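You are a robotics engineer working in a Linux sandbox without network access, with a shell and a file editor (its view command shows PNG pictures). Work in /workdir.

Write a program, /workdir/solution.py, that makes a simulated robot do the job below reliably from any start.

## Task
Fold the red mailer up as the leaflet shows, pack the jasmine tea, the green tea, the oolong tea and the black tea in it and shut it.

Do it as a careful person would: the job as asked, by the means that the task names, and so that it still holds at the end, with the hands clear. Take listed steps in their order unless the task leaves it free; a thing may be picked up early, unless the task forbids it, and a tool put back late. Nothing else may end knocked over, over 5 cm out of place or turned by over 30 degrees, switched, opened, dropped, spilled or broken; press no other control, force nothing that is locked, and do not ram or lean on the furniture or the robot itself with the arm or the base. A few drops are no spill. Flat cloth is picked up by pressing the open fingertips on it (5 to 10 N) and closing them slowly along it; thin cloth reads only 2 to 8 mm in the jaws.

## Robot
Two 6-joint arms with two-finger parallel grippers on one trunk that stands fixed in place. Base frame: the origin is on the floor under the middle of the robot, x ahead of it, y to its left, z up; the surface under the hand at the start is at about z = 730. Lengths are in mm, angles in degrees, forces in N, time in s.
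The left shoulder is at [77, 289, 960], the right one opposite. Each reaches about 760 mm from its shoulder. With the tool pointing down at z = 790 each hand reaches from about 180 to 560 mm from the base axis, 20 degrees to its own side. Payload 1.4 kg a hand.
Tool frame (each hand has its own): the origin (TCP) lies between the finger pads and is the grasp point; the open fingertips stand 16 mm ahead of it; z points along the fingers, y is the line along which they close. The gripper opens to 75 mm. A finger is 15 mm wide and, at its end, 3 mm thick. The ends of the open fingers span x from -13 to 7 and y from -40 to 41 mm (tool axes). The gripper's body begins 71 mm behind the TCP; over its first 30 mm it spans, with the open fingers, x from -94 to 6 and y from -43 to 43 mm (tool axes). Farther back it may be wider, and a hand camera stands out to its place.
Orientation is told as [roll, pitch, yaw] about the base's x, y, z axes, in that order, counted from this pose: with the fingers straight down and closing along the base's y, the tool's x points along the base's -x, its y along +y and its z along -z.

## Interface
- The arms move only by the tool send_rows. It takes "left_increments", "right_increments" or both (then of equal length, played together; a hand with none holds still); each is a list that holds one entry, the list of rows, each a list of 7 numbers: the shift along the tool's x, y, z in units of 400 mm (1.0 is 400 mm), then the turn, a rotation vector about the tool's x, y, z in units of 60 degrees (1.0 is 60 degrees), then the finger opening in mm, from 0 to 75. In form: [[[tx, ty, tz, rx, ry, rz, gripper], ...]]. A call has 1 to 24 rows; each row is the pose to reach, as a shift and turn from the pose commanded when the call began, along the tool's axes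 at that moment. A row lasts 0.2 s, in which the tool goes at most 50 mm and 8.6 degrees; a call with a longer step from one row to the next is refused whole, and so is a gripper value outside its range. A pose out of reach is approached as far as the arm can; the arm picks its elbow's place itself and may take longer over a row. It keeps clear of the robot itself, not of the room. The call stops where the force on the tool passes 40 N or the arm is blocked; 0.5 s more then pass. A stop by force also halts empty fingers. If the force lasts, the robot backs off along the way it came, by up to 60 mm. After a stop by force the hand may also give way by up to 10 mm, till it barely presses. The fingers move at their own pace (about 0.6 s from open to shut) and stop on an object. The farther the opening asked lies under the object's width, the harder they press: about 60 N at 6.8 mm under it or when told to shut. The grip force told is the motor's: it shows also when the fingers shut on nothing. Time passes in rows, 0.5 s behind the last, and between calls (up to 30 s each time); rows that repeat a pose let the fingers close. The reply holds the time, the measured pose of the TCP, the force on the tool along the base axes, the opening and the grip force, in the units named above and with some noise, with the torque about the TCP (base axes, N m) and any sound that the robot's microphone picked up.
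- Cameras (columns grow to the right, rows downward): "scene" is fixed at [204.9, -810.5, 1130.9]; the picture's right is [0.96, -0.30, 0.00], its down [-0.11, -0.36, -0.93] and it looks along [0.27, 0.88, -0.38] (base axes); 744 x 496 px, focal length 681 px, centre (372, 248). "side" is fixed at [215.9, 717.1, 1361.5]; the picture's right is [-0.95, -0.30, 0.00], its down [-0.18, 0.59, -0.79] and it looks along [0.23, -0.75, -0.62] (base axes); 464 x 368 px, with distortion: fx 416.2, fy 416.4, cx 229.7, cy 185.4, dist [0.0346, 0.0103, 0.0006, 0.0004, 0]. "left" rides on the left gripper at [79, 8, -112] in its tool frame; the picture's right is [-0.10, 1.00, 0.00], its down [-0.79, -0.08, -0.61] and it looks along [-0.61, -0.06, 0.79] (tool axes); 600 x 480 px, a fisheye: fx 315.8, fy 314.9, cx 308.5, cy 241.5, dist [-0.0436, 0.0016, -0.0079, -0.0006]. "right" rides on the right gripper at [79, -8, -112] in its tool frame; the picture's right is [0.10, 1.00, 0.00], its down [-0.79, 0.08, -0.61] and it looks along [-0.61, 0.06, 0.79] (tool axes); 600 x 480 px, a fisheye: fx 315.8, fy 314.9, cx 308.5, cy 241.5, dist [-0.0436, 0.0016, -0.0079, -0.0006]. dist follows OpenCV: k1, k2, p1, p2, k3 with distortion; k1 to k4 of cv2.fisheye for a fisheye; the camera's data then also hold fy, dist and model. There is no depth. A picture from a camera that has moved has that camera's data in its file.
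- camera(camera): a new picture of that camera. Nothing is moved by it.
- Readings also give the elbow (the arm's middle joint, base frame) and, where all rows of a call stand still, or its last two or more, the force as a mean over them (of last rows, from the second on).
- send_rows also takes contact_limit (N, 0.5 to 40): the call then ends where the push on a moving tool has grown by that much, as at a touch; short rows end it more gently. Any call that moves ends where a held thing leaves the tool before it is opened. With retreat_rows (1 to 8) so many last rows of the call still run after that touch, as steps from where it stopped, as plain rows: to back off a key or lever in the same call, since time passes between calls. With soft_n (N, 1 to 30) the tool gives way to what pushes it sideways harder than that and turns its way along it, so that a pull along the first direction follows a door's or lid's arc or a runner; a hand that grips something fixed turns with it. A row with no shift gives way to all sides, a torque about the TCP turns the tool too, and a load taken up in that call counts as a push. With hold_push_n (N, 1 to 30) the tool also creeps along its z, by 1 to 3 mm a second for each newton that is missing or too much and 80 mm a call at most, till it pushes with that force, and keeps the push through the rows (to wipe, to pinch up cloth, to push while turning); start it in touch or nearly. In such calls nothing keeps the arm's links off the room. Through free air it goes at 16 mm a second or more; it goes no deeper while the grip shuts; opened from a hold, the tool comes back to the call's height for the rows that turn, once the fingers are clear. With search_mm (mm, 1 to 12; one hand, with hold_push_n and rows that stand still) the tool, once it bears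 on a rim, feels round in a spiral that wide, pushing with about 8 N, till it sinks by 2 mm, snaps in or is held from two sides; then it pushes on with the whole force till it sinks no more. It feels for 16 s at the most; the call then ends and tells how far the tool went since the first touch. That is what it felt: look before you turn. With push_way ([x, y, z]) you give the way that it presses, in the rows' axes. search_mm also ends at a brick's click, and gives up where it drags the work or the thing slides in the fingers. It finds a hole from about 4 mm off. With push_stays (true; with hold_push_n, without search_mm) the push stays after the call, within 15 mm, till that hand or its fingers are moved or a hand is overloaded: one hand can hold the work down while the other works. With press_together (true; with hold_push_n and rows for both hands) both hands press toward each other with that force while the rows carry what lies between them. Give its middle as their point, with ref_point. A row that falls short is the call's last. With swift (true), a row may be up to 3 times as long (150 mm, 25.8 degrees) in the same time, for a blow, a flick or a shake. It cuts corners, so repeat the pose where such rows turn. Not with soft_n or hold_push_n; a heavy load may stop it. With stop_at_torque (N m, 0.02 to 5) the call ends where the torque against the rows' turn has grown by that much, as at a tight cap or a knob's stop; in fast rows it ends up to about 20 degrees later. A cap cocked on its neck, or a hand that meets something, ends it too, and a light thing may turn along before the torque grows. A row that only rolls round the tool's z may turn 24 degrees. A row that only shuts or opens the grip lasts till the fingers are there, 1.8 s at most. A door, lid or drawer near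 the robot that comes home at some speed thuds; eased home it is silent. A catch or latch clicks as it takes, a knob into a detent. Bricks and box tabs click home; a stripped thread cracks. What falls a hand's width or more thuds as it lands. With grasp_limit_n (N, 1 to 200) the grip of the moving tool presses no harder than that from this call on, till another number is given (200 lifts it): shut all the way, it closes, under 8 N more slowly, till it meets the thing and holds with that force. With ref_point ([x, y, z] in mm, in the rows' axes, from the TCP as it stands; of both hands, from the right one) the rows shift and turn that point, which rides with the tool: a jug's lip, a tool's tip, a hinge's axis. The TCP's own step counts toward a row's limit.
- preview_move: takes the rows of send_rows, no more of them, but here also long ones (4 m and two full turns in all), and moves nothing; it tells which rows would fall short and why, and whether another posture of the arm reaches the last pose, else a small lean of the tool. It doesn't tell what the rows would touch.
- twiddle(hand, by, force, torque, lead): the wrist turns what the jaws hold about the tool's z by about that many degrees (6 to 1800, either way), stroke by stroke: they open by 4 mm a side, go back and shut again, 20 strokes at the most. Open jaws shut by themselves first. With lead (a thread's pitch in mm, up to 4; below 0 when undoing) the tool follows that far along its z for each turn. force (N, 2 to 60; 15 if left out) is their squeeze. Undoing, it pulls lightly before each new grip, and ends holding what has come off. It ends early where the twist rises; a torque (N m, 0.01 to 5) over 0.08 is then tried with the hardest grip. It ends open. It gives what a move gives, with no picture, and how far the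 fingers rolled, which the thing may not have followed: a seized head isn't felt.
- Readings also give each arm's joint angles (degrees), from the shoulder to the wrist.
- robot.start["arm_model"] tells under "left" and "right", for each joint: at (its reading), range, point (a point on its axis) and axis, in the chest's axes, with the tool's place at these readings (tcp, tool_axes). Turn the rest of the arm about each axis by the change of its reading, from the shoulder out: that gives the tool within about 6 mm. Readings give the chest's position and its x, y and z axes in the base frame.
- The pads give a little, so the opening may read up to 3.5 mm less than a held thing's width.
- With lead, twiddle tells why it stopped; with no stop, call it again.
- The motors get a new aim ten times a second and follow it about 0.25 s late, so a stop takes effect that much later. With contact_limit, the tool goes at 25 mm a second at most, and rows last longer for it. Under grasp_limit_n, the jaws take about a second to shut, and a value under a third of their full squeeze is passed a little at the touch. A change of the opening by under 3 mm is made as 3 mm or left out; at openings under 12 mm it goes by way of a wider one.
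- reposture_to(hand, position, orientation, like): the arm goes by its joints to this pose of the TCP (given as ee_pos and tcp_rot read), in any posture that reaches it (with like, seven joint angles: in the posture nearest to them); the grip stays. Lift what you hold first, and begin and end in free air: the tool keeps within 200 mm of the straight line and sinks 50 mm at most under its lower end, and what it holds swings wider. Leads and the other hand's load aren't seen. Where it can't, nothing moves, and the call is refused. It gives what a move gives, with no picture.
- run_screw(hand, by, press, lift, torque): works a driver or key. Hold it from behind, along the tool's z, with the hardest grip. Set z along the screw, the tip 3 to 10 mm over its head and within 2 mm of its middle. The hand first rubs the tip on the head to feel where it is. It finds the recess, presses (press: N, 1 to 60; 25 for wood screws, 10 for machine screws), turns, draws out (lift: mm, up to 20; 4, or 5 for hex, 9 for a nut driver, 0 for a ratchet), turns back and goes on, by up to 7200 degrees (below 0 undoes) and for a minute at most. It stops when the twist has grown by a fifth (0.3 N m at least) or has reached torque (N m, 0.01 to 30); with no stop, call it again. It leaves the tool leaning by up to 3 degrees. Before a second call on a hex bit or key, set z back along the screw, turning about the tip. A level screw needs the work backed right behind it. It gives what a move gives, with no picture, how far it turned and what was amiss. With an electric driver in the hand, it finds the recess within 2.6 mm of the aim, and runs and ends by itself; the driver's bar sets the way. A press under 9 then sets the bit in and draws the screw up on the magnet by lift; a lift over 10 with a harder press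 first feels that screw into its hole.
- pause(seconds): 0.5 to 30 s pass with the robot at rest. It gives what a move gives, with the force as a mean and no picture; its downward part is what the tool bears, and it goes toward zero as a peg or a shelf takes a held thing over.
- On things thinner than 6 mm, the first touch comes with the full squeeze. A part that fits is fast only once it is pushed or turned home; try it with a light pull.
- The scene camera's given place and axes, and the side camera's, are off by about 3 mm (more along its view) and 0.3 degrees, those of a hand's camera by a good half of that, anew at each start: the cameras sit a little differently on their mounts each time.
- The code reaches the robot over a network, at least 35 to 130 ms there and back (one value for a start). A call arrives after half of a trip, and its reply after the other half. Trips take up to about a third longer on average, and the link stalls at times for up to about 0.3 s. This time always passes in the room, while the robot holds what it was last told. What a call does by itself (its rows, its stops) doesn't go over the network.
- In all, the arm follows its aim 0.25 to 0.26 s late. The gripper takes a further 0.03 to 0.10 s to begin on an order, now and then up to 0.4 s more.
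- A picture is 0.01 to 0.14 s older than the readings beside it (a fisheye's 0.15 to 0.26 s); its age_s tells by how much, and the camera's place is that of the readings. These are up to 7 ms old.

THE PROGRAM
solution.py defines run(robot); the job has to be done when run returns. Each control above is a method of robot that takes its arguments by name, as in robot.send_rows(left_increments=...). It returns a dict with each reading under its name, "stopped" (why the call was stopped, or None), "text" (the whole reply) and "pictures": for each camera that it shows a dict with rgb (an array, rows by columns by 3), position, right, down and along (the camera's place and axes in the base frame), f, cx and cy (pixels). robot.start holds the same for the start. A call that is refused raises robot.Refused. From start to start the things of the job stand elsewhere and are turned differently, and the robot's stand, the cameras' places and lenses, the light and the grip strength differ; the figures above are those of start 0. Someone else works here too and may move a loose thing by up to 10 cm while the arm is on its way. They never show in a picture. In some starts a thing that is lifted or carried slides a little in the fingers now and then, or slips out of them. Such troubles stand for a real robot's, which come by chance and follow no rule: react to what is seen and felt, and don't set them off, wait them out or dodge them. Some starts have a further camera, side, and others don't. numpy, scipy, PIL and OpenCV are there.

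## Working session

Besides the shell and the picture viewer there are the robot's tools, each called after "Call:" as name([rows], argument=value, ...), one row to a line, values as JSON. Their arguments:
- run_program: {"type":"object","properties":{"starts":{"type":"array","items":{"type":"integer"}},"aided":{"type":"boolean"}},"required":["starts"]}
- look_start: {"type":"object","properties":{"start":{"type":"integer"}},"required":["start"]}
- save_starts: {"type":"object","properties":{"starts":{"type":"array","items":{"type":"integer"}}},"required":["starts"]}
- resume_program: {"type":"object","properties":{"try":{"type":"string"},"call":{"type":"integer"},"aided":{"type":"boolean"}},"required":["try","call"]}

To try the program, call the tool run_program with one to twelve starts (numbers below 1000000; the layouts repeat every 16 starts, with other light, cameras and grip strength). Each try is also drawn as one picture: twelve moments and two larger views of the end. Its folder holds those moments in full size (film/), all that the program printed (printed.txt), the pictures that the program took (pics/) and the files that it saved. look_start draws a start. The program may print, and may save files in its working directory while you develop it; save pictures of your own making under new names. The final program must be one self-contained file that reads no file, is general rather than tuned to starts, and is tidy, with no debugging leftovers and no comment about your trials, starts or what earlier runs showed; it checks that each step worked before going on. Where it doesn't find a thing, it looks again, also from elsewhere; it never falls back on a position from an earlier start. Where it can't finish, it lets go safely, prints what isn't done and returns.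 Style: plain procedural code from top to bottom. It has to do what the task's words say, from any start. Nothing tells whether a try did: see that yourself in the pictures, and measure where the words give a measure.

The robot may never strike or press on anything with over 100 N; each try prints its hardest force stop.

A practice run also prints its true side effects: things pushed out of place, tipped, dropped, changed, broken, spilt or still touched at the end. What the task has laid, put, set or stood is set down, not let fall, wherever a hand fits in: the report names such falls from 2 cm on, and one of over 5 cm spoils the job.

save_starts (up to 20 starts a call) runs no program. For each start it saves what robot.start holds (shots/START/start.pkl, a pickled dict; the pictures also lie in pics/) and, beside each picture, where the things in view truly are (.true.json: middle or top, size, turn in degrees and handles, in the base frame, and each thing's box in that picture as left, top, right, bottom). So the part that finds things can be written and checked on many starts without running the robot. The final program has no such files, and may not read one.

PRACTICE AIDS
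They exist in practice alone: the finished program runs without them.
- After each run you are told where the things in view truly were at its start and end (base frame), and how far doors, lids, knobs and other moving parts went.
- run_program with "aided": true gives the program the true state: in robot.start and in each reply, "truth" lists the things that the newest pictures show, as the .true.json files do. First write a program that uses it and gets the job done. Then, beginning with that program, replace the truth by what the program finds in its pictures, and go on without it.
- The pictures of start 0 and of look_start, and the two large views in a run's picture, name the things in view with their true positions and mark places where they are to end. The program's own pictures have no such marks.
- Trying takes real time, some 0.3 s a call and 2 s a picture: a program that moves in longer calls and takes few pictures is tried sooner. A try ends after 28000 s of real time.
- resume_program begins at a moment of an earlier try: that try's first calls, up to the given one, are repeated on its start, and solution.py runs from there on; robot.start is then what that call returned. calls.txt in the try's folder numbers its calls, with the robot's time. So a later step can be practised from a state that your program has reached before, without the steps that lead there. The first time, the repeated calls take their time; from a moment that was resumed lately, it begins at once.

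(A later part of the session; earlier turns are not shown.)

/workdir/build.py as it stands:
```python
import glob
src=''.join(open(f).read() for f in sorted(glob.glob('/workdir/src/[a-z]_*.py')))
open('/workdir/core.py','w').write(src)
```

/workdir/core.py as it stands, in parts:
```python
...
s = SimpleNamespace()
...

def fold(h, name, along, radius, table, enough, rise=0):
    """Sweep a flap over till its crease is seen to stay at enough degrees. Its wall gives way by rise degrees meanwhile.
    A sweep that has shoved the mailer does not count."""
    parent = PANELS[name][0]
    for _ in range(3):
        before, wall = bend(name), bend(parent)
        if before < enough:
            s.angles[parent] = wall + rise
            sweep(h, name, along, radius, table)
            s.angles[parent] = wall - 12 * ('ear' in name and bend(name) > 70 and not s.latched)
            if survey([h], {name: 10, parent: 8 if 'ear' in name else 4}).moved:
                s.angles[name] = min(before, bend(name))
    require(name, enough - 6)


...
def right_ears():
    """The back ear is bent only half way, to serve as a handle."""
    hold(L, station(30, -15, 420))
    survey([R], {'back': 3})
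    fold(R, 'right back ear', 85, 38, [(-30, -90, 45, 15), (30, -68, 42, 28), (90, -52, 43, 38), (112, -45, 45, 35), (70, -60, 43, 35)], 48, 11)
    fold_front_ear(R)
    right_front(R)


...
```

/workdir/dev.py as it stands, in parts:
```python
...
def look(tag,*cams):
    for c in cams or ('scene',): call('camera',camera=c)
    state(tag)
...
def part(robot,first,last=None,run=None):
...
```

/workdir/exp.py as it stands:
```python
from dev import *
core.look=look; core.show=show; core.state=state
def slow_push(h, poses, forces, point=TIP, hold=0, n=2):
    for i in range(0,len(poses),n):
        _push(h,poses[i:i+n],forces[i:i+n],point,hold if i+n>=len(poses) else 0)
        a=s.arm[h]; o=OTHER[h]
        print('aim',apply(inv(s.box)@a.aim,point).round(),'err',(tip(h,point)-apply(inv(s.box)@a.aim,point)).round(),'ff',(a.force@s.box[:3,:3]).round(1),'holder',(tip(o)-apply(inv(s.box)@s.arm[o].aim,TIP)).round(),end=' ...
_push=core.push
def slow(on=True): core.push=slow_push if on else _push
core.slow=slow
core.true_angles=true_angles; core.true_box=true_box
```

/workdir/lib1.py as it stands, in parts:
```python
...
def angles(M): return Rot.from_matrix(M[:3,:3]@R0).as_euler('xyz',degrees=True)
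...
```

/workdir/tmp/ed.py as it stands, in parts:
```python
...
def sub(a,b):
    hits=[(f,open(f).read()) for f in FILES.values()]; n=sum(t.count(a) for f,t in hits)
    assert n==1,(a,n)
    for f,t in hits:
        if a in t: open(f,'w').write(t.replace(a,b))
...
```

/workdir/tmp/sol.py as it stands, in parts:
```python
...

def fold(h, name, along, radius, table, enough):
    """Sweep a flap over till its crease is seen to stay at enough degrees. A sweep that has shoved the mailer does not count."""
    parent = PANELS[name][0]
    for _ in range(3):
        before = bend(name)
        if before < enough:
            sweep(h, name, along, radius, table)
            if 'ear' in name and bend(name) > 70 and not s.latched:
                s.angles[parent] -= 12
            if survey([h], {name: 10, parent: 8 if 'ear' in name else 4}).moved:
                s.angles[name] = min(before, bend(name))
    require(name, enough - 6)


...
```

```bash
cd /workdir; cat tmp/ed.py; cat tmp/r2.py; cat > tmp/e1.py <<'E'
from ed import *
sub("fold(R, 'right back ear', 85, 38, [(-30, -90, 45, 15), (30, -68, 42, 28), (90, -52, 43, 38), (112, -45, 45, 35), (70, -60, 43, 35)], 48, 11)",
    "fold(R, 'right back ear', 87, 36, [(-20, -90, 45, 10), (35, -75, 45, 10), (90, -52, 44, 32), (112, -45, 45, 32), (70, -60, 45, 25)], 48)")
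sub("def fold(h, name, along, radius, table, enough, rise=0):", "def fold(h, name, along, radius, table, enough):")
sub('''    """Sweep a flap over till its crease is seen to stay at enough degrees. Its wall gives way by rise degrees meanwhile.
    A sweep that has shoved the mailer does not count."""''','''    """Sweep a flap over till its crease is seen to stay at enough degrees. A sweep that has shoved the mailer does not count."""''')
sub("            s.angles[parent] = wall + rise\n","")
E
cd tmp; python e1.py; cd ..; python build.py; cat > solution.py <<'E'
import sys; sys.path.insert(0,'/workdir')
from exp import *
def run(robot): s.keep=0; core.slow(); part(robot,'right_ears','right_ears')
E
```

```text
FILES={k:'/workdir/src/'+v for k,v in dict(a='a_math.py',b='b_model.py',c='c_arm.py',d='d_see.py',e='e_job.py',f='f_steps.py',g='g_run.py').items()}
FILES['dev']='/workdir/dev.py'
def sub(a,b):
    hits=[(f,open(f).read()) for f in FILES.values()]; n=sum(t.count(a) for f,t in hits)
    assert n==1,(a,n)
    for f,t in hits:
        if a in t: open(f,'w').write(t.replace(a,b))
def body(name,new):
    hits=[f for k,f in FILES.items() if k!='dev' and '\ndef %s('%name in open(f).read()]; assert len(hits)==1,name
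    t=open(hits[0]).read(); i=t.index('\ndef %s('%name)+1; j=t.find('\n\n\n',i)
    new=new.strip('\n')
    if j<0: t=t[:i]+new+'\n' if new else t[:i].rstrip('\n')+'\n'
    else: t=t[:i]+new+t[j:] if new else t[:i]+t[j+3:]
    open(hits[0],'w').write(t)
from audit import *
import itertools
load(Rb,'/workdir/runs/121_start49/c301.pkl'); s.teas={}; s.box=station(30,-15,420); h=R
base={**s.angles,'back':50,'right back ear':0,'right wing':0,'lid':0}
other=arm_balls(s.arm[L].true,posture(L,s.box@carried('left inner',base)@handles(L)[0][1]),2)
def chk(angle,att,along,r,assumed,reals):
    s.angles={**base,'back':assumed}
    M=arc('right back ear',along,r,[(angle,aimed(h,*att)),(angle+.1,aimed(h,*att))])[0][0]
    q=posture(h,M)
    if spare(s.arm[h],q)<0: return None
    b=arm_balls(s.arm[h].true,q,0); o={}
    for back in reals:
        ang={**base,'back':back,'right back ear':max(angle,0)}
        d=card_distance(apply(inv(s.box),b[:,:3]),folded(ang))-b[:,3]; rr=room(b,other,folded(ang))
        for n in ('right wing','lid','back','right inner','right outer','front','right front ear'): o[ab(n)]=min(o.get(ab(n),99),d[NAMES.index(n)].min())
    ang={**base,'back':assumed,'right back ear':max(angle,0)}; d=card_distance(apply(inv(s.box),b[:,:3]),folded(ang))-b[:,3]
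    o['ear']=d[NAMES.index('right back ear')][b[:,3]>3].min()+10
    o.update(marg=spare(s.arm[h],q),stand=rr['stand'],arm=rr['arm'],table=rr['table'],j3=np.degrees(q[2])-38)
    return o
def fmt(o): return o and {k:round(v) for k,v in o.items() if v<18}
for a,r,att,reals in ((-30,62,(-90,45,10),(48,54)),(-30,38,(-90,45,10),(48,54)),(30,38,(-75,45,10),(50,70)),(60,38,(-65,45,10),(55,76)),(90,38,(-55,45,10),(55,76)),(112,38,(-45,45,10),(50,65))):
    print(a,att,'old',fmt(chk(max(a,-20),att,87,min(r,36) if r<60 else r,50,reals)),'new',fmt(chk(a,att,85,r,62,reals)))
    res=[]
    for at_ in itertools.product((-105,-90,-75,-60,-45),(30,38,45,55),(10,22,35,48)):
        o=chk(a,at_,85,r,62,reals)
        if o: res.append((round(min(o.values())),at_,fmt(o)))
    for x in sorted(res,key=lambda r:-r[0])[:5]: print('    ',x)
```

Call:
resume_program(try="121_start49", call=301, aided=true)

```text
start 49: the program ran to its end; ended at 634 s after 148 calls; force stops 0; side effects: present left inner is still touched; picture: runs/130_start49/film.png
truly, at the start (base frame, mm): red mailer middle [333.0, -17.0, 731.0], turned -107.0 degrees; jasmine tea middle [250.0, 349.0, 740.0], turned -163.0 degrees; red mailer inside top [337.0, -19.0, 732.0], turned -107.0 degrees; green tea middle [354.0, -274.0, 740.0], turned 140.0 degrees; oolong tea middle [361.0, 295.0, 740.0], turned -147.0 degrees; black tea middle [464.0, -277.0, 740.0], turned -173.0 degrees; red mailer left front ear middle [286.0, 116.0, 731.0], turned to -0.0 degrees (shut 90.0, open 0.0); red mailer left outer wall middle [369.0, 99.0, 731.0], turned to -0.0 degrees (shut 90.0, open 0.0); red mailer left wall top middle [378.0, 130.0, 731.0], turned to 0.0 degrees (shut 90.0, open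 0.0); red mailer left inner wall middle [387.0, 160.0, 731.0], turned to 0.0 degrees (shut 90.0, open 0.0); red mailer front wall middle [252.0, 7.0, 731.0], turned to 0.0 degrees (shut 90.0, open 0.0); red mailer left back ear middle [447.0, 67.0, 731.0], turned to 0.0 degrees (shut 90.0, open 0.0); red mailer right front ear middle [220.0, -102.0, 731.0], turned to -0.0 degrees (shut 90.0, open 0.0); red mailer right outer wall middle [298.0, -134.0, 731.0], turned to -0.0 degrees (shut 90.0, open 0.0); red mailer right wall top middle [289.0, -164.0, 731.0], turned to 0.0 degrees (shut 90.0, open 0.0); red mailer right inner wall middle [280.0, -195.0, 731.0], turned to 0.0 degrees (shut 90.0, open 0.0)
truly, at the end (base frame, mm): red mailer middle [430.0, 33.0, 731.0], turned -104.0 degrees; jasmine tea middle [250.0, 349.0, 740.0], turned -163.0 degrees; red mailer inside top [433.0, 33.0, 733.0], turned -104.0 degrees; green tea middle [357.0, -285.0, 740.0], turned 91.0 degrees; oolong tea middle [368.0, 342.0, 740.0], turned -81.0 degrees; black tea middle [464.0, -277.0, 740.0], turned -173.0 degrees; red mailer left inner wall middle [471.0, 200.0, 756.0], turned to 59.5 degrees (shut 90.0, open 0.0); red mailer left wall top middle [467.0, 183.0, 731.0], turned to -0.6 degrees (shut 90.0, open 0.0); red mailer left outer wall middle [459.0, 151.0, 731.0], turned to 0.0 degrees (shut 90.0, open 0.0); red mailer left front ear middle [421.0, 127.0, 759.0], turned to 90.9 degrees (shut 90.0, open 0.0); red mailer front wall middle [375.0, 47.0, 760.0], turned to 90.7 degrees (shut 90.0, open 0.0); red mailer left back ear middle [498.0, 110.0, 768.0], turned to 85.9 degrees (shut 90.0, open 0.0); red mailer right front ear middle [378.0, -46.0, 759.0], turned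 to 88.5 degrees (shut 90.0, open 0.0); red mailer left lid wing middle [559.0, 108.0, 834.0], turned to 14.9 degrees (shut 90.0, open 0.0); red mailer right outer wall middle [400.0, -84.0, 731.0], turned to 0.2 degrees (shut 90.0, open 0.0); red mailer right back ear middle [454.0, -76.0, 766.0], turned to 62.9 degrees (shut 90.0, open 0.0)
truly, parts that move: red mailer left front ear turns from 90 (shut) to 0 (open) degrees: -0 at the start, -0 to 91.1 on the way, 90.9 at the end; red mailer left outer wall turns from 90 (shut) to 0 (open) degrees: -0 at the start, -0 to 6.3 on the way, 0 at the end; red mailer left wall top turns from 90 (shut) to 0 (open) degrees: 0 at the start, -1.2 to 0 on the way, -0.6 at the end; red mailer left inner wall turns from 90 (shut) to 0 (open) degrees: 0 at the start, 0 to 60.1 on the way, 59.5 at the end; red mailer front wall turns from 90 (shut) to 0 (open) degrees: 0 at the start, 0 to 92.2 on the way, 90.7 at the end; red mailer left back ear turns from 90 (shut) to 0 (open) degrees: 0 at the start, 0 to 86 on the way, 85.9 at the end; red mailer right front ear turns from 90 (shut) to 0 (open) degrees: -0 at the start, -33.2 to 163.3 on the way, 88.5 at the end; red mailer right outer wall turns from 90 (shut) to 0 (open) degrees: -0 at the start, -0.5 to 1.6 on the way, 0.2 at the end
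from /workdir/runs/121_start49/c301.pkl
386 TROUBLE the mailer has slid in the left hand [('right_ears', 1756), ('fold_front_ear', 1639), ('fold', 1167), ('survey', 1027)]
The mailer is folded, packed and shut.
```

```bash
cd /workdir; cut -c1-260 runs/130_start49/log.txt | head -150
```

```text
## right_ears call 301 t 450.4 real 0
swung r [   0.3 -174.8   24.1] g 1.8 35.5 F [5.6, -3.9, 2.6]  T 436 1 8  lfe=91 front=80 rfe=-31 ri=59 rbe=-2 back=50
  sv 308 off [-8.  1.] -0.6 moved 10 3 q 0.83 1s li 57/56
took l [-11.2 171.3  25.5] g 1.8 35.8 F [0.3, 0.1, 1.0]  T 437 1 8  lfe=91 li=56 lbe=86 rfe=-31 ri=59 rbe=-1
swung l [-11.  168.7  24.5] g 1.8 35.9 F [-4.7, -3.7, 3.7]  T 429 25 -14  lfe=91 li=56 front=80 lbe=86 ri=59 lw=15 back=50
  sv 321 off [-7. -1.] -0.4 moved 5 1 q 0.94 1s front 84/80 back 48/50
aim [  83. -124.   18.] err [-2. -5. -7.] ff [0. 0. 0.] holder [-2. -3. -3.]  T 428 25 -14  lfe=91 li=55 lbe=86 ri=59 rbe=3
aim [  79. -125.   22.] err [-1. -6. -8.] ff [0. 0. 0.] holder [-1. -3. -3.]  T 428 25 -14  lfe=91 li=55 lbe=86 ri=59 rbe=4
aim [  71. -119.   36.] err [-1. -8. -7.] ff [-0.3  0.1  0.3] holder [-1. -3. -3.]  T 428 26 -14 3 lfe=91 lo=3 li=55 lbe=86 ri=59 rbe=13
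aim [  67. -118.   40.] err [ 1. -8. -7.] ff [-0.3  0.2  0.3] holder [-1. -3. -3.]  T 428 26 -14 3 lfe=91 lo=3 li=55 lbe=86 ri=59 rbe=17
aim [  58. -109.   47.] err [ 7. -4. -2.] ff [-0.3  0.4  0.3] holder [-2. -3. -3.]  T 424 26 -16 4 lfe=91 lo=4 li=56 lbe=86 rt=1 ri=67 rbe=17
aim [  55. -105.   50.] err [ 3. -3. -5.] ff [-0.3  0.5  0.3] holder [-2. -3. -3.]  T 424 26 -15 3 lfe=91 lo=3 li=56 lbe=86 rt=1 ri=63 rbe=16
aim [ 49. -99.  52.] err [-0. -6. -7.] ff [-0.2  0.7  0.2] holder [-2. -3. -3.]  T 424 26 -15 4 lfe=91 lo=4 li=55 lbe=86 rt=1 ri=63 rbe=28
aim [ 48. -93.  53.] err [ 4. -6. -4.] ff [-0.1  0.8  0.1] holder [-2. -3. -3.]  T 424 26 -15 4 lfe=91 lo=4 li=55 lbe=86 rt=1 ri=63 rbe=31
aim [ 46. -81.  53.] err [ 9. -8. -4.] ff [ 0.1  0.9 -0.1] holder [-2. -3. -3.]  T 425 26 -15 5 lfe=91 lo=5 li=55 lbe=86 rt=1 ri=63 rbe=40 rw=-2
aim [ 43. -70.  51.] err [ 17. -14.  -3.] ff [ 0.3  0.9 -0.3] holder [-2. -3. -3.]  T 425 27 -15 6 lfe=91 lo=6 li=56 rt=1 ri=63 rbe=51 rw=-5 back=88
aim [ 36. -64.  50.] err [ 23. -20.  -3.] ff [ 0.3  0.9 -0.3] holder [-2. -3. -3.]  T 425 27 -15 6 lfe=91 lo=6 li=56 rt=1 ri=63 rbe=55 rw=-4 back=88
over r [ 59.2 -84.   46.7] g 0.0 7.7 F [3.0, -7.1, 3.4]  T 425 27 -15 6 lfe=91 lo=6 li=56 rt=1 ri=63 rbe=55 rw=-4 back=88
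aim [ 43. -84.  49.] err [10. -4. -1.] ff [ 0.   0.7 -0. ] holder [-2. -2. -3.]  T 424 27 -16 5 lfe=91 lo=4 li=56 lbe=86 rt=1 ri=63 rbe=38 rw=-3
aim [  52. -103.   46.] err [ 3. -2. -3.] ff [-0.1  0.4  0.1] holder [-2. -2. -3.]  T 424 26 -16  lfe=91 li=55 lbe=86 rt=1 ri=63 rbe=29 rw=-2
  sv 340 off [-7.  3.] -0.4 moved 6 2 q 0.92 1s back 67/88? rbe 18/25
aim [  66. -125.   31.] err [-0. -4. -6.] ff [0. 0. 0.] holder [-2. -2. -3.]  T 424 26 -16  lfe=91 li=55 lbe=86 rt=1 ri=63 rbe=25 rw=-2
aim [  60. -124.   33.] err [ 0. -4. -7.] ff [0. 0. 0.] holder [-2. -2. -3.]  T 424 26 -16  lfe=91 li=56 lbe=86 rt=1 ri=62 rbe=25 rw=-2
aim [  51. -116.   43.] err [-3. -4. -8.] ff [-0.3  0.3  0.1] holder [-2. -2. -3.]  T 424 26 -16 1 lfe=91 li=56 lbe=86 rt=1 ri=62 rbe=45 rw=-2
aim [  46. -113.   44.] err [-1. -4. -7.] ff [-0.4  0.4  0.2] holder [-2. -2. -3.]  T 424 26 -16 1 lfe=91 lo=1 li=56 lbe=86 rt=1 ri=62 rbe=52 rw=-2
aim [  40. -103.   48.] err [-3. -3. -7.] ff [-0.3  0.6  0.1] holder [-2. -2. -3.]  T 424 26 -16 2 lfe=91 lo=2 li=56 rfe=-31 rt=1 ri=62 rbe=73 rw=-2
aim [ 38. -98.  49.] err [-1. -2. -7.] ff [-0.2  0.7  0.1] holder [-2. -2. -3.]  T 424 26 -16 1 lfe=91 li=56 rfe=-31 rt=1 ri=62 rbe=84 rw=-2
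aim [ 36. -88.  51.] err [-2. -2. -7.] ff [-0.   0.9  0. ] holder [-2. -2. -3.]  T 424 26 -16  lfe=91 li=56 rfe=-31 rt=1 ri=62 rbe=101 rw=-2
aim [ 36. -84.  51.] err [-2. -4. -8.] ff [ 0.1  0.9 -0. ] holder [-2. -2. -3.]  T 424 26 -16  lfe=91 li=56 rt=1 ri=62 rbe=105 rw=-2 back=64
aim [ 38. -74.  51.] err [-1. -3. -7.] ff [ 0.4  0.9 -0.2] holder [-2. -3. -3.]  T 424 26 -16  lfe=91 li=56 rt=1 ri=62 rbe=119 rw=-2 back=62
aim [ 38. -74.  50.] err [ 1. -1. -5.] ff [ 0.4  0.9 -0.2] holder [-2. -3. -3.]  T 424 26 -16  lfe=91 li=56 rt=1 ri=62 rbe=120 rw=-2 back=61
over r [ 38.8 -75.7  45.2] g 0.0 8.3 F [-1.3, 0.0, 3.4]  T 424 26 -16  lfe=91 li=56 rt=1 ri=62 rbe=120 rw=-2 back=61
aim [ 35. -90.  46.] err [ 2. -2. -3.] ff [ 0.   0.7 -0. ] holder [-2. -3. -3.]  T 424 26 -16  lfe=91 li=56 rfe=-31 rt=1 ri=62 rbe=99 rw=-2
aim [  38. -103.   43.] err [ 1. -3. -5.] ff [-0.1  0.4  0.1] holder [-2. -3. -3.]  T 424 26 -16  lfe=91 li=56 rfe=-31 rt=1 ri=62 rbe=77 rw=-1
  sv 358 off [-7.  3.] -0.4 moved 0 0 q 0.91 1s back 59/61? rbe 59/63
aim [ -88. -113.   24.] err [-1. -1. -5.] ff [0. 0. 0.] holder [-2. -3. -3.]  T 424 26 -16  lfe=91 li=56 front=81 lbe=86 rfe=-31 rt=1 ri=62
aim [ -84. -117.   24.] err [-2. -2. -6.] ff [0. 0. 0.] holder [-2. -3. -3.]  T 424 26 -16  lfe=91 li=56 front=81 lbe=86 rfe=-31 rt=1 ri=62
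aim [ -74. -122.   30.] err [ -4. -11.  -7.] ff [0. 0. 0.] holder [-2. -3. -3.]  T 424 26 -16  lfe=91 li=56 front=81 lbe=86 rfe=-20 rt=1 ri=62
aim [ -69. -124.   30.] err [-2. -6. -7.] ff [0. 0. 0.] holder [-2. -3. -3.]  T 424 26 -16  lfe=91 li=56 front=81 lbe=86 rfe=-12 rt=1 ri=62
aim [ -57. -122.   33.] err [ -4. -11.  -9.] ff [0.1 0.  0. ] holder [-2. -3. -3.]  T 424 26 -16  lfe=91 li=56 lbe=86 rt=1 ri=62 rbe=63
aim [ -51. -121.   34.] err [-3. -6. -8.] ff [0.3 0.1 0. ] holder [-2. -3. -3.]  T 424 26 -16  lfe=91 li=56 lbe=86 rfe=11 rt=1 ri=62 rbe=63
aim [ -40. -117.   36.] err [-2. -8. -9.] ff [0.4 0.2 0. ] holder [-2. -3. -3.]  T 424 26 -16  lfe=91 li=56 lbe=86 rfe=28 rt=1 ri=62 rbe=63
aim [ -35. -114.   37.] err [-3. -6. -8.] ff [0.4 0.3 0. ] holder [-2. -3. -3.]  T 424 26 -16  lfe=91 li=56 lbe=86 rfe=39 rt=1 ri=62 rbe=63
aim [ -26. -106.   38.] err [ 7. -2. -2.] ff [0.4 0.5 0. ] holder [-2. -3. -3.]  T 424 26 -15  lfe=91 li=56 lbe=86 rfe=79 rt=1 ri=62 rbe=63
aim [ -22. -101.   38.] err [-1. -4. -5.] ff [0.3 0.6 0. ] holder [-2. -3. -3.]  T 424 26 -15  lfe=91 li=56 lbe=86 rfe=84 rt=1 ri=62 rbe=63
aim [-20. -92.  36.] err [ -4. -12.  -6.] ff [0.1 0.8 0. ] holder [-2. -3. -3.]  T 425 26 -15  lfe=91 li=56 lbe=86 rfe=85 rt=1 ri=62 rbe=63
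aim [-20. -86.  36.] err [ -7. -15.  -7.] ff [0.  0.8 0. ] holder [-2. -2. -3.]  T 425 26 -15  lfe=91 li=56 front=92 rfe=89 rt=1 ri=62 rbe=63
aim [-16. -65.  37.] err [ -7. -30.  -8.] ff [-0.3  0.9 -0. ] holder [-1.  0. -3.]  T 429 31 -15  lfe=91 li=56 front=92 rfe=89 rt=1 ri=62 rbe=63
aim [-19. -59.  37.] err [ -6. -36.  -7.] ff [-0.5  0.9 -0. ] holder [-1.  0. -3.]  T 429 32 -15  lfe=91 li=56 front=92 rfe=89 rt=1 ri=62 rbe=63
aim [-29. -43.  34.] err [  2. -40.  -4.] ff [-0.8  0.7 -0.1] holder [ 1. 11. -2.]  T 433 43 -15  lfe=91 li=58 lbe=86 rfe=89 ro=1 rt=1 ri=62 rbe=63
aim [-33. -38.  33.] err [  7. -44.  -4.] ff [-1.   0.6 -0.1] holder [ 1. 11. -2.]  T 433 43 -15  lfe=91 li=58 lbe=86 rfe=89 ro=1 rt=1 ri=62 rbe=63
aim [-51. -32.  30.] err [ 11. -41.  -0.] ff [-1.3  0.3 -0.1] holder [ 4. 17. -2.]  T 427 52 -18  lfe=91 lt=-1 li=60 lbe=86 rfe=89 ro=2 rt=1 ri=62 rbe=63
aim [-54. -33.  28.] err [ 13. -40.   1.] ff [-1.3  0.3 -0.1] holder [ 4. 18. -2.]  T 427 52 -18  lfe=91 lt=-1 li=60 lbe=86 rfe=89 ro=2 rt=1 ri=62 rbe=63
over r [-40.6 -72.8  29.4] g 0.0 7.8 F [3.9, -16.3, 19.2]  T 427 52 -18  lfe=91 lt=-1 li=60 lbe=86 rfe=89 ro=2 rt=1 ri=62 rbe=63
aim [-41. -47.  29.] err [  1. -27.   1.] ff [-0.9  0.5 -0.1] holder [ 4. 18. -2.]  T 427 52 -18  lfe=91 lt=-1 li=60 lbe=86 rfe=89 ro=2 rt=1 ri=62 rbe=63
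aim [-30. -61.  30.] err [ -5. -15.  -2.] ff [-0.5  0.6 -0. ] holder [ 4. 18. -2.]  T 428 52 -18  lfe=91 lt=-1 li=60 lbe=86 rfe=89 ro=1 rt=1 ri=62 rbe=63
aim [-22. -78.  31.] err [-2. -5. -9.] ff [-0.2  0.5 -0. ] holder [ 3. 17. -3.]  T 432 48 -16  lfe=91 lt=-1 li=60 lbe=86 rfe=83 rt=1 ri=62 rbe=63
  sv 386 off [-6. -2.] -0.1 moved 19 0 q 0.77 1s front 79/92? rfe 76/52
TROUBLE the mailer has slid in the left hand [('right_ears', 1756), ('fold_front_ear', 1639), ('fold', 1167), ('survey', 1027)] T 434 47 -16  lfe=91 li=60 lbe=86 rfe=52 rt=1 ri=62 rbe=63
  sv 406 off [-7. -3.] 0.1 moved 2 0 q 0.96 3s front 91/91 back 60/61 lid 1/-1 tuck 3/0 lfe 91/91 lbe 85/86 lo 0/0? li 59/60 lw 15/15 rfe 53/52 rbe 63/63 ro 1/0 ri 63/62 rw -0/-1
  sv 410 off [-6. -3.] 0.0 moved 1 0 q 0.95 1s li 59/60
took l [-10.8 172.5  27.2] g 1.8 36.0 F [-2.2, 0.0, 0.8]  T 435 47 -15 1 lfe=91 li=59 front=91 lbe=86 lw=15 back=61
swung l [ -9.9 174.5  25.9] g 1.8 36.2 F [5.8, 3.0, 0.1]  T 428 34 -14  lfe=91 li=60 front=91 lbe=86 ri=62 lw=15 back=61
  sv 419 off [-6. -1.] -0.7 moved 5 0 q 0.91 1s back 60/61
aim [ -31. -118.   27.] err [4. 1. 1.] ff [0. 0. 0.] holder [-1.  4. -3.]  T 428 34 -14  lfe=91 li=59 lbe=86 rfe=55 rt=1 ri=62 rbe=63
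aim [ -27. -114.   26.] err [-1. -2. -1.] ff [0. 0. 0.] holder [-1.  4. -3.]  T 428 34 -14  lfe=91 li=60 lbe=86 rfe=59 rt=1 ri=62 rbe=63
aim [ -20. -102.   27.] err [7. 1. 3.] ff [ 0.1  0.4 -0. ] holder [-1.  4. -3.]  T 428 34 -14  lfe=91 li=60 lbe=86 rfe=86 rt=1 ri=62 rbe=63
aim [-18. -96.  27.] err [-1. -2. -0.] ff [ 0.1  0.6 -0. ] holder [-1.  4. -3.]  T 429 34 -14  lfe=91 li=60 lbe=86 rfe=91 rt=1 ri=62 rbe=63
aim [-17. -83.  27.] err [-1.  2.  1.] ff [-0.1  0.8  0. ] holder [-1.  4. -3.]  T 429 34 -14  lfe=91 li=60 front=85 rfe=111 rt=1 ri=62 rbe=63
aim [-18. -76.  27.] err [-1.  0. -0.] ff [-0.3  0.9  0. ] holder [-1.  4. -3.]  T 429 34 -14  lfe=91 li=60 front=83 rfe=119 rt=1 ri=62 rbe=63
aim [-24. -67.  27.] err [-3. -0. -1.] ff [-0.7  0.8  0. ] holder [-1.  4. -3.]  T 429 34 -14  lfe=91 li=60 front=81 rfe=134 rt=1 ri=62 rbe=63
aim [-28. -62.  27.] err [-4. -1. -1.] ff [-0.8  0.7  0. ] holder [-1.  4. -3.]  T 429 34 -14  lfe=91 li=60 front=79 rfe=142 rt=1 ri=62 rbe=63
aim [-36. -54.  28.] err [-6. -3. -1.] ff [-1.1  0.5  0. ] holder [-1.  4. -3.]  T 429 34 -14  lfe=91 li=60 front=76 lbe=86 rfe=155 rt=1 rbe=63
aim [-42. -52.  28.] err [-6. -2. -1.] ff [-1.3  0.3  0. ] holder [-1.  4. -3.]  T 429 34 -14  lfe=91 li=60 front=76 lbe=86 rfe=163 rt=1 rbe=63
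aim [-40. -51.  28.] err [-8. -3. -2.] ff [-1.3  0.3  0. ] holder [-1.  4. -3.]  T 429 34 -14  lfe=91 li=59 front=75 lbe=86 rfe=163 rt=1 rbe=63
over r [-48.1 -53.7  25.6] g 0.0 11.3 F [-5.5, -1.4, 2.7]  T 429 34 -14  lfe=91 li=59 front=75 lbe=86 rfe=163 rt=1 rbe=63
aim [-30. -56.  28.] err [-6. -2. -3.] ff [-0.9  0.5  0. ] holder [-1.  4. -3.]  T 429 34 -14  lfe=91 li=59 front=75 rfe=148 rt=1 ri=62 rbe=63
aim [-23. -66.  27.] err [-3.  0. -1.] ff [-0.5  0.6  0. ] holder [-1.  4. -3.]  T 429 34 -14  lfe=91 li=59 front=75 rfe=133 rt=1 ri=62 rbe=63
aim [-19. -78.  26.] err [-2. -1. -3.] ff [-0.2  0.5  0. ] holder [-1.  4. -3.]  T 429 34 -14  lfe=91 li=59 front=75 rfe=116 rt=1 ri=62 rbe=63
  sv 439 off [-8. -3.] -0.4 moved 2 0 q 0.92 1s front 75/75? rfe 91/88
aim [-73. -40.  43.] err [-1. -1. -2.] ff [0. 0. 0.] holder [-1.  4. -3.]  T 429 34 -14  lfe=91 li=59 front=75 lbe=86 rfe=88 rt=1 rbe=63
aim [-67. -40.  45.] err [ 0. -0. -1.] ff [0.3 0.  0.1] holder [-1.  4. -3.]  T 429 34 -14  lfe=91 li=59 front=78 lbe=86 rfe=88 rt=1 rbe=63
aim [-53. -40.  47.] err [-2.  1. -2.] ff [ 1.4  0.  -0.2] holder [-1.  4. -4.]  T 429 34 -14  lfe=91 li=60 front=92 lbe=86 rfe=88 rbe=63 back=61
aim [-52. -40.  48.] err [-3.  2. -1.] ff [ 1.4  0.  -0.2] holder [-2.  4. -4.]  T 430 34 -14  lfe=91 li=60 front=92 lbe=86 rfe=88 rbe=63 back=61
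over r [-54.7 -38.8  46.4] g 0.0 11.7 F [0.1, 6.8, -2.2]  T 430 34 -14  lfe=91 li=60 front=92 lbe=86 rfe=88 rbe=63 back=61
aim [-67. -40.  45.] err [ 1. -3. -3.] ff [ 0.2 -0.   0.1] holder [-1.  4. -4.]  T 430 33 -14  lfe=91 li=60 front=91 lbe=86 rfe=88 rt=1 rbe=63
END T 430 33 -14  lfe=91 li=60 front=91 lbe=86 rfe=88 rbe=63 lw=15
real 263 clock 634.2 calls 449
```

```bash
cd /workdir; cat > solution.py <<'E'
import sys; sys.path.insert(0,'/workdir')
from exp import *
import exp
cnt=[0]
def sp(h,poses,forces,point=TIP,hold=0):
    exp.slow_push(h,poses,forces,point,hold,n=2); look('','scene',h); cnt[0]+=1
    if cnt[0]>=3: raise ValueError
def run(robot): s.keep=0; core.push=sp; part(robot,'right_ears','right_ears')
E
```

```text
(no output)
```

Call:
resume_program(try="121_start49", call=301, aided=true)

```text
start 49: the program ran to its end; ended at 491 s after 36 calls; force stops 0; side effects: present left inner is still touched; present right back ear is still touched; picture: runs/131_start49/film.png
truly, at the start (base frame, mm): red mailer middle [333.0, -17.0, 731.0], turned -107.0 degrees; jasmine tea middle [250.0, 349.0, 740.0], turned -163.0 degrees; red mailer inside top [337.0, -19.0, 732.0], turned -107.0 degrees; green tea middle [354.0, -274.0, 740.0], turned 140.0 degrees; oolong tea middle [361.0, 295.0, 740.0], turned -147.0 degrees; black tea middle [464.0, -277.0, 740.0], turned -173.0 degrees; red mailer left front ear middle [286.0, 116.0, 731.0], turned to -0.0 degrees (shut 90.0, open 0.0); red mailer left outer wall middle [369.0, 99.0, 731.0], turned to -0.0 degrees (shut 90.0, open 0.0); red mailer left wall top middle [378.0, 130.0, 731.0], turned to 0.0 degrees (shut 90.0, open 0.0); red mailer left inner wall middle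 [387.0, 160.0, 731.0], turned to 0.0 degrees (shut 90.0, open 0.0); red mailer front wall middle [252.0, 7.0, 731.0], turned to 0.0 degrees (shut 90.0, open 0.0); red mailer left back ear middle [447.0, 67.0, 731.0], turned to 0.0 degrees (shut 90.0, open 0.0); red mailer right front ear middle [220.0, -102.0, 731.0], turned to -0.0 degrees (shut 90.0, open 0.0); red mailer right outer wall middle [298.0, -134.0, 731.0], turned to -0.0 degrees (shut 90.0, open 0.0); red mailer right wall top middle [289.0, -164.0, 731.0], turned to 0.0 degrees (shut 90.0, open 0.0); red mailer right inner wall middle [280.0, -195.0, 731.0], turned to 0.0 degrees (shut 90.0, open 0.0)
truly, at the end (base frame, mm): red mailer middle [429.0, 25.0, 738.0], turned -104.0 degrees; jasmine tea middle [250.0, 349.0, 740.0], turned -163.0 degrees; red mailer inside top [433.0, 24.0, 739.0], turned -104.0 degrees; green tea middle [357.0, -285.0, 740.0], turned 91.0 degrees; oolong tea middle [368.0, 342.0, 740.0], turned -81.0 degrees; black tea middle [464.0, -277.0, 740.0], turned -173.0 degrees; red mailer right back ear middle [452.0, -92.0, 776.0], turned to 33.0 degrees (shut 90.0, open 0.0); red mailer left inner wall middle [472.0, 192.0, 755.0], turned to 55.8 degrees (shut 90.0, open 0.0); red mailer left wall top middle [467.0, 174.0, 731.0], turned to -0.7 degrees (shut 90.0, open 0.0); red mailer right outer wall middle [399.0, -93.0, 745.0], turned to -0.7 degrees (shut 90.0, open 0.0); red mailer left outer wall middle [459.0, 142.0, 731.0], turned to 3.5 degrees (shut 90.0, open 0.0); red mailer right wall top middle [391.0, -124.0, 747.0], turned to 0.2 degrees (shut 90.0, open 0.0); red mailer right inner wall middle [387.0, -139.0, 773.0], turned to 60.7 degrees (shut 90.0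, open 0.0); red mailer right lid wing middle [493.0, -91.0, 854.0], turned to 0.3 degrees (shut 90.0, open 0.0); red mailer left front ear middle [416.0, 122.0, 763.0], turned to 91.0 degrees (shut 90.0, open 0.0); red mailer left back ear middle [492.0, 105.0, 766.0], turned to 86.0 degrees (shut 90.0, open 0.0)
truly, parts that move: red mailer left front ear turns from 90 (shut) to 0 (open) degrees: -0 at the start, -0 to 91.1 on the way, 91 at the end; red mailer left outer wall turns from 90 (shut) to 0 (open) degrees: -0 at the start, -0 to 3.5 on the way, 3.5 at the end; red mailer left wall top turns from 90 (shut) to 0 (open) degrees: 0 at the start, -0.7 to 0.2 on the way, -0.7 at the end; red mailer left inner wall turns from 90 (shut) to 0 (open) degrees: 0 at the start, 0 to 56.5 on the way, 55.8 at the end; red mailer front wall turns from 90 (shut) to 0 (open) degrees: 0 at the start, 0 to 80.5 on the way, 80.5 at the end; red mailer left back ear turns from 90 (shut) to 0 (open) degrees: 0 at the start, 0 to 86 on the way, 86 at the end; red mailer right front ear turns from 90 (shut) to 0 (open) degrees: -0 at the start, -33.2 to -0 on the way, -30.4 at the end; red mailer right outer wall turns from 90 (shut) to 0 (open) degrees: -0 at the start, -0.7 to -0 on the way, -0.7 at the end
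from /workdir/runs/121_start49/c301.pkl
ft = lead(h, poses[:top], forces[:top], point)
  File "/workdir/core.py", line 1129, in lead
    push(h, [rigid(shift) @ poses[i] for i in rows], [forces[i] for i in rows], point, hold=1)
    ~~~~^^^^^^^^^^^^^^^^^^^^^^^^^^^^^^^^^^^^^^^^^^^^^^^^^^^^^^^^^^^^^^^^^^^^^^^^^^^^^^^^^^^^^^
  File "solution.py", line 7, in sp
    if cnt[0]>=3: raise ValueError
                  ^^^^^^^^^^^^^^^^
ValueError
```

```bash
cd /workdir; cut -c1-200 runs/131_start49/log.txt | head -20; ls runs/131_start49/pics | tail -12; cat tmp/mont.py
```

```text
## right_ears call 301 t 450.4 real 0
swung r [   0.4 -174.4   24.3] g 1.8 35.6 F [5.2, -2.6, 1.3]  T 436 1 8  lfe=91 front=80 rfe=-30 ri=59 rbe=-2 back=50
  sv 308 off [-8.  2.] -0.5 moved 9 2 q 0.84 1s li 57/56
took l [-13.1 170.9  25.4] g 1.8 35.8 F [0.6, -0.1, 1.0]  T 436 1 8  lfe=91 li=56 lbe=86 rfe=-30 ri=59 rbe=-1
swung l [-11.7 167.9  24. ] g 1.8 35.9 F [-4.6, -3.8, 3.8]  T 431 24 -14  lfe=91 li=56 front=80 lbe=86 ri=59 lw=15 back=50
  sv 321 off [-7. -1.] 0.3 moved 7 1 q 0.91 1s back 49/50
aim [  83. -124.   19.] err [-2. -5. -7.] ff [0. 0. 0.] holder [-3. -4. -3.]  T 430 24 -14  lfe=91 li=56 lbe=86 ri=59 rbe=3
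aim [  79. -125.   22.] err [-1. -5. -8.] ff [0. 0. 0.] holder [-3. -4. -3.]  T 430 24 -14  lfe=91 li=56 lbe=86 ri=59 rbe=4
 T 430 24 -14  lfe=91 li=56 lbe=86 ri=59 rbe=3
aim [  71. -120.   36.] err [-0. -7. -8.] ff [-0.3  0.1  0.3] holder [-3. -4. -4.]  T 430 25 -14 3 lfe=91 lo=2 li=56 lbe=86 ri=59 rbe=11
aim [  66. -118.   40.] err [ 0. -7. -8.] ff [-0.3  0.2  0.3] holder [-3. -4. -3.]  T 430 25 -14 3 lfe=91 lo=3 li=56 lbe=86 ri=59 rbe=18
 T 430 25 -14 3 lfe=91 lo=3 li=56 lbe=86 ri=59 rbe=17
aim [  59. -110.   47.] err [-1. -4. -5.] ff [-0.3  0.4  0.3] holder [-3. -4. -3.]  T 429 25 -14 4 lfe=91 lo=4 li=56 lbe=86 ri=61 rbe=28
aim [  56. -106.   50.] err [ 1. -3. -6.] ff [-0.3  0.5  0.3] holder [-3. -4. -4.]  T 429 25 -14 4 lfe=91 lo=4 li=56 lbe=86 ri=61 rbe=33
 T 429 25 -14 4 lfe=91 lo=4 li=56 lbe=86 ri=61 rbe=33
Traceback (most recent call last):
  File "/workdir/dev.py", line 116, in whole
    try: core.run(robot)
         ~~~~~~~~^^^^^^^
  File "/workdir/core.py", line 2021, in run
373_scene.json
373_scene.png
374_right.json
374_right.png
377_scene.json
377_scene.png
378_right.json
378_right.png
379_left.json
379_left.png
380_right.json
380_right.png
import sys,cv2,numpy as np
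def mont(files,out,cols=2,w=None,crop=None,scale=1,gamma=None):
    ims=[]
    for f in files:
        im=cv2.imread(f) if isinstance(f,str) else f
        if crop: im=im[crop[1]:crop[3],crop[0]:crop[2]]
        if gamma: im=(255*(im/255.)**gamma).astype(np.uint8)
        if scale!=1: im=cv2.resize(im,None,fx=scale,fy=scale,interpolation=cv2.INTER_CUBIC if scale>1 else cv2.INTER_AREA)
        im=im.copy()
        if isinstance(f,str): cv2.putText(im,f.split('/')[-1][:-4],(3,14),0,.5,(0,255,255),1)
        ims.append(im)
    H=max(i.shape[0] for i in ims);W=max(i.shape[1] for i in ims)
    rows=(len(ims)+cols-1)//cols
    o=np.zeros((H*rows,W*cols,3),np.uint8)
    for k,i in enumerate(ims): o[k//cols*H:k//cols*H+i.shape[0],k%cols*W:k%cols*W+i.shape[1]]=i
    cv2.imwrite(out,o)
if __name__=='__main__':
    import argparse
    a=argparse.ArgumentParser();a.add_argument('f',nargs='+');a.add_argument('-o',default='/workdir/tmp/m.png');a.add_argument('-c',type=int,default=2);a.add_argument('-s',type=float,default=1);a.add_argument('-k',type=int,nargs=4);a.add_argument('-g',type=float)
    a=a.parse_args();mont(a.f,a.o,a.c,crop=a.k,scale=a.s,gamma=a.g)
```

```bash
cd /workdir; P=runs/131_start49/pics; ls $P | tail -22 | grep png; python tmp/mont.py $P/369_scene.png $P/373_scene.png $P/377_scene.png -k 230 120 560 360 -s 2 -c 3 -g .7
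```

```text
362_scene.png
363_side.png
364_right.png
369_scene.png
370_right.png
373_scene.png
374_right.png
377_scene.png
378_right.png
379_left.png
380_right.png
```

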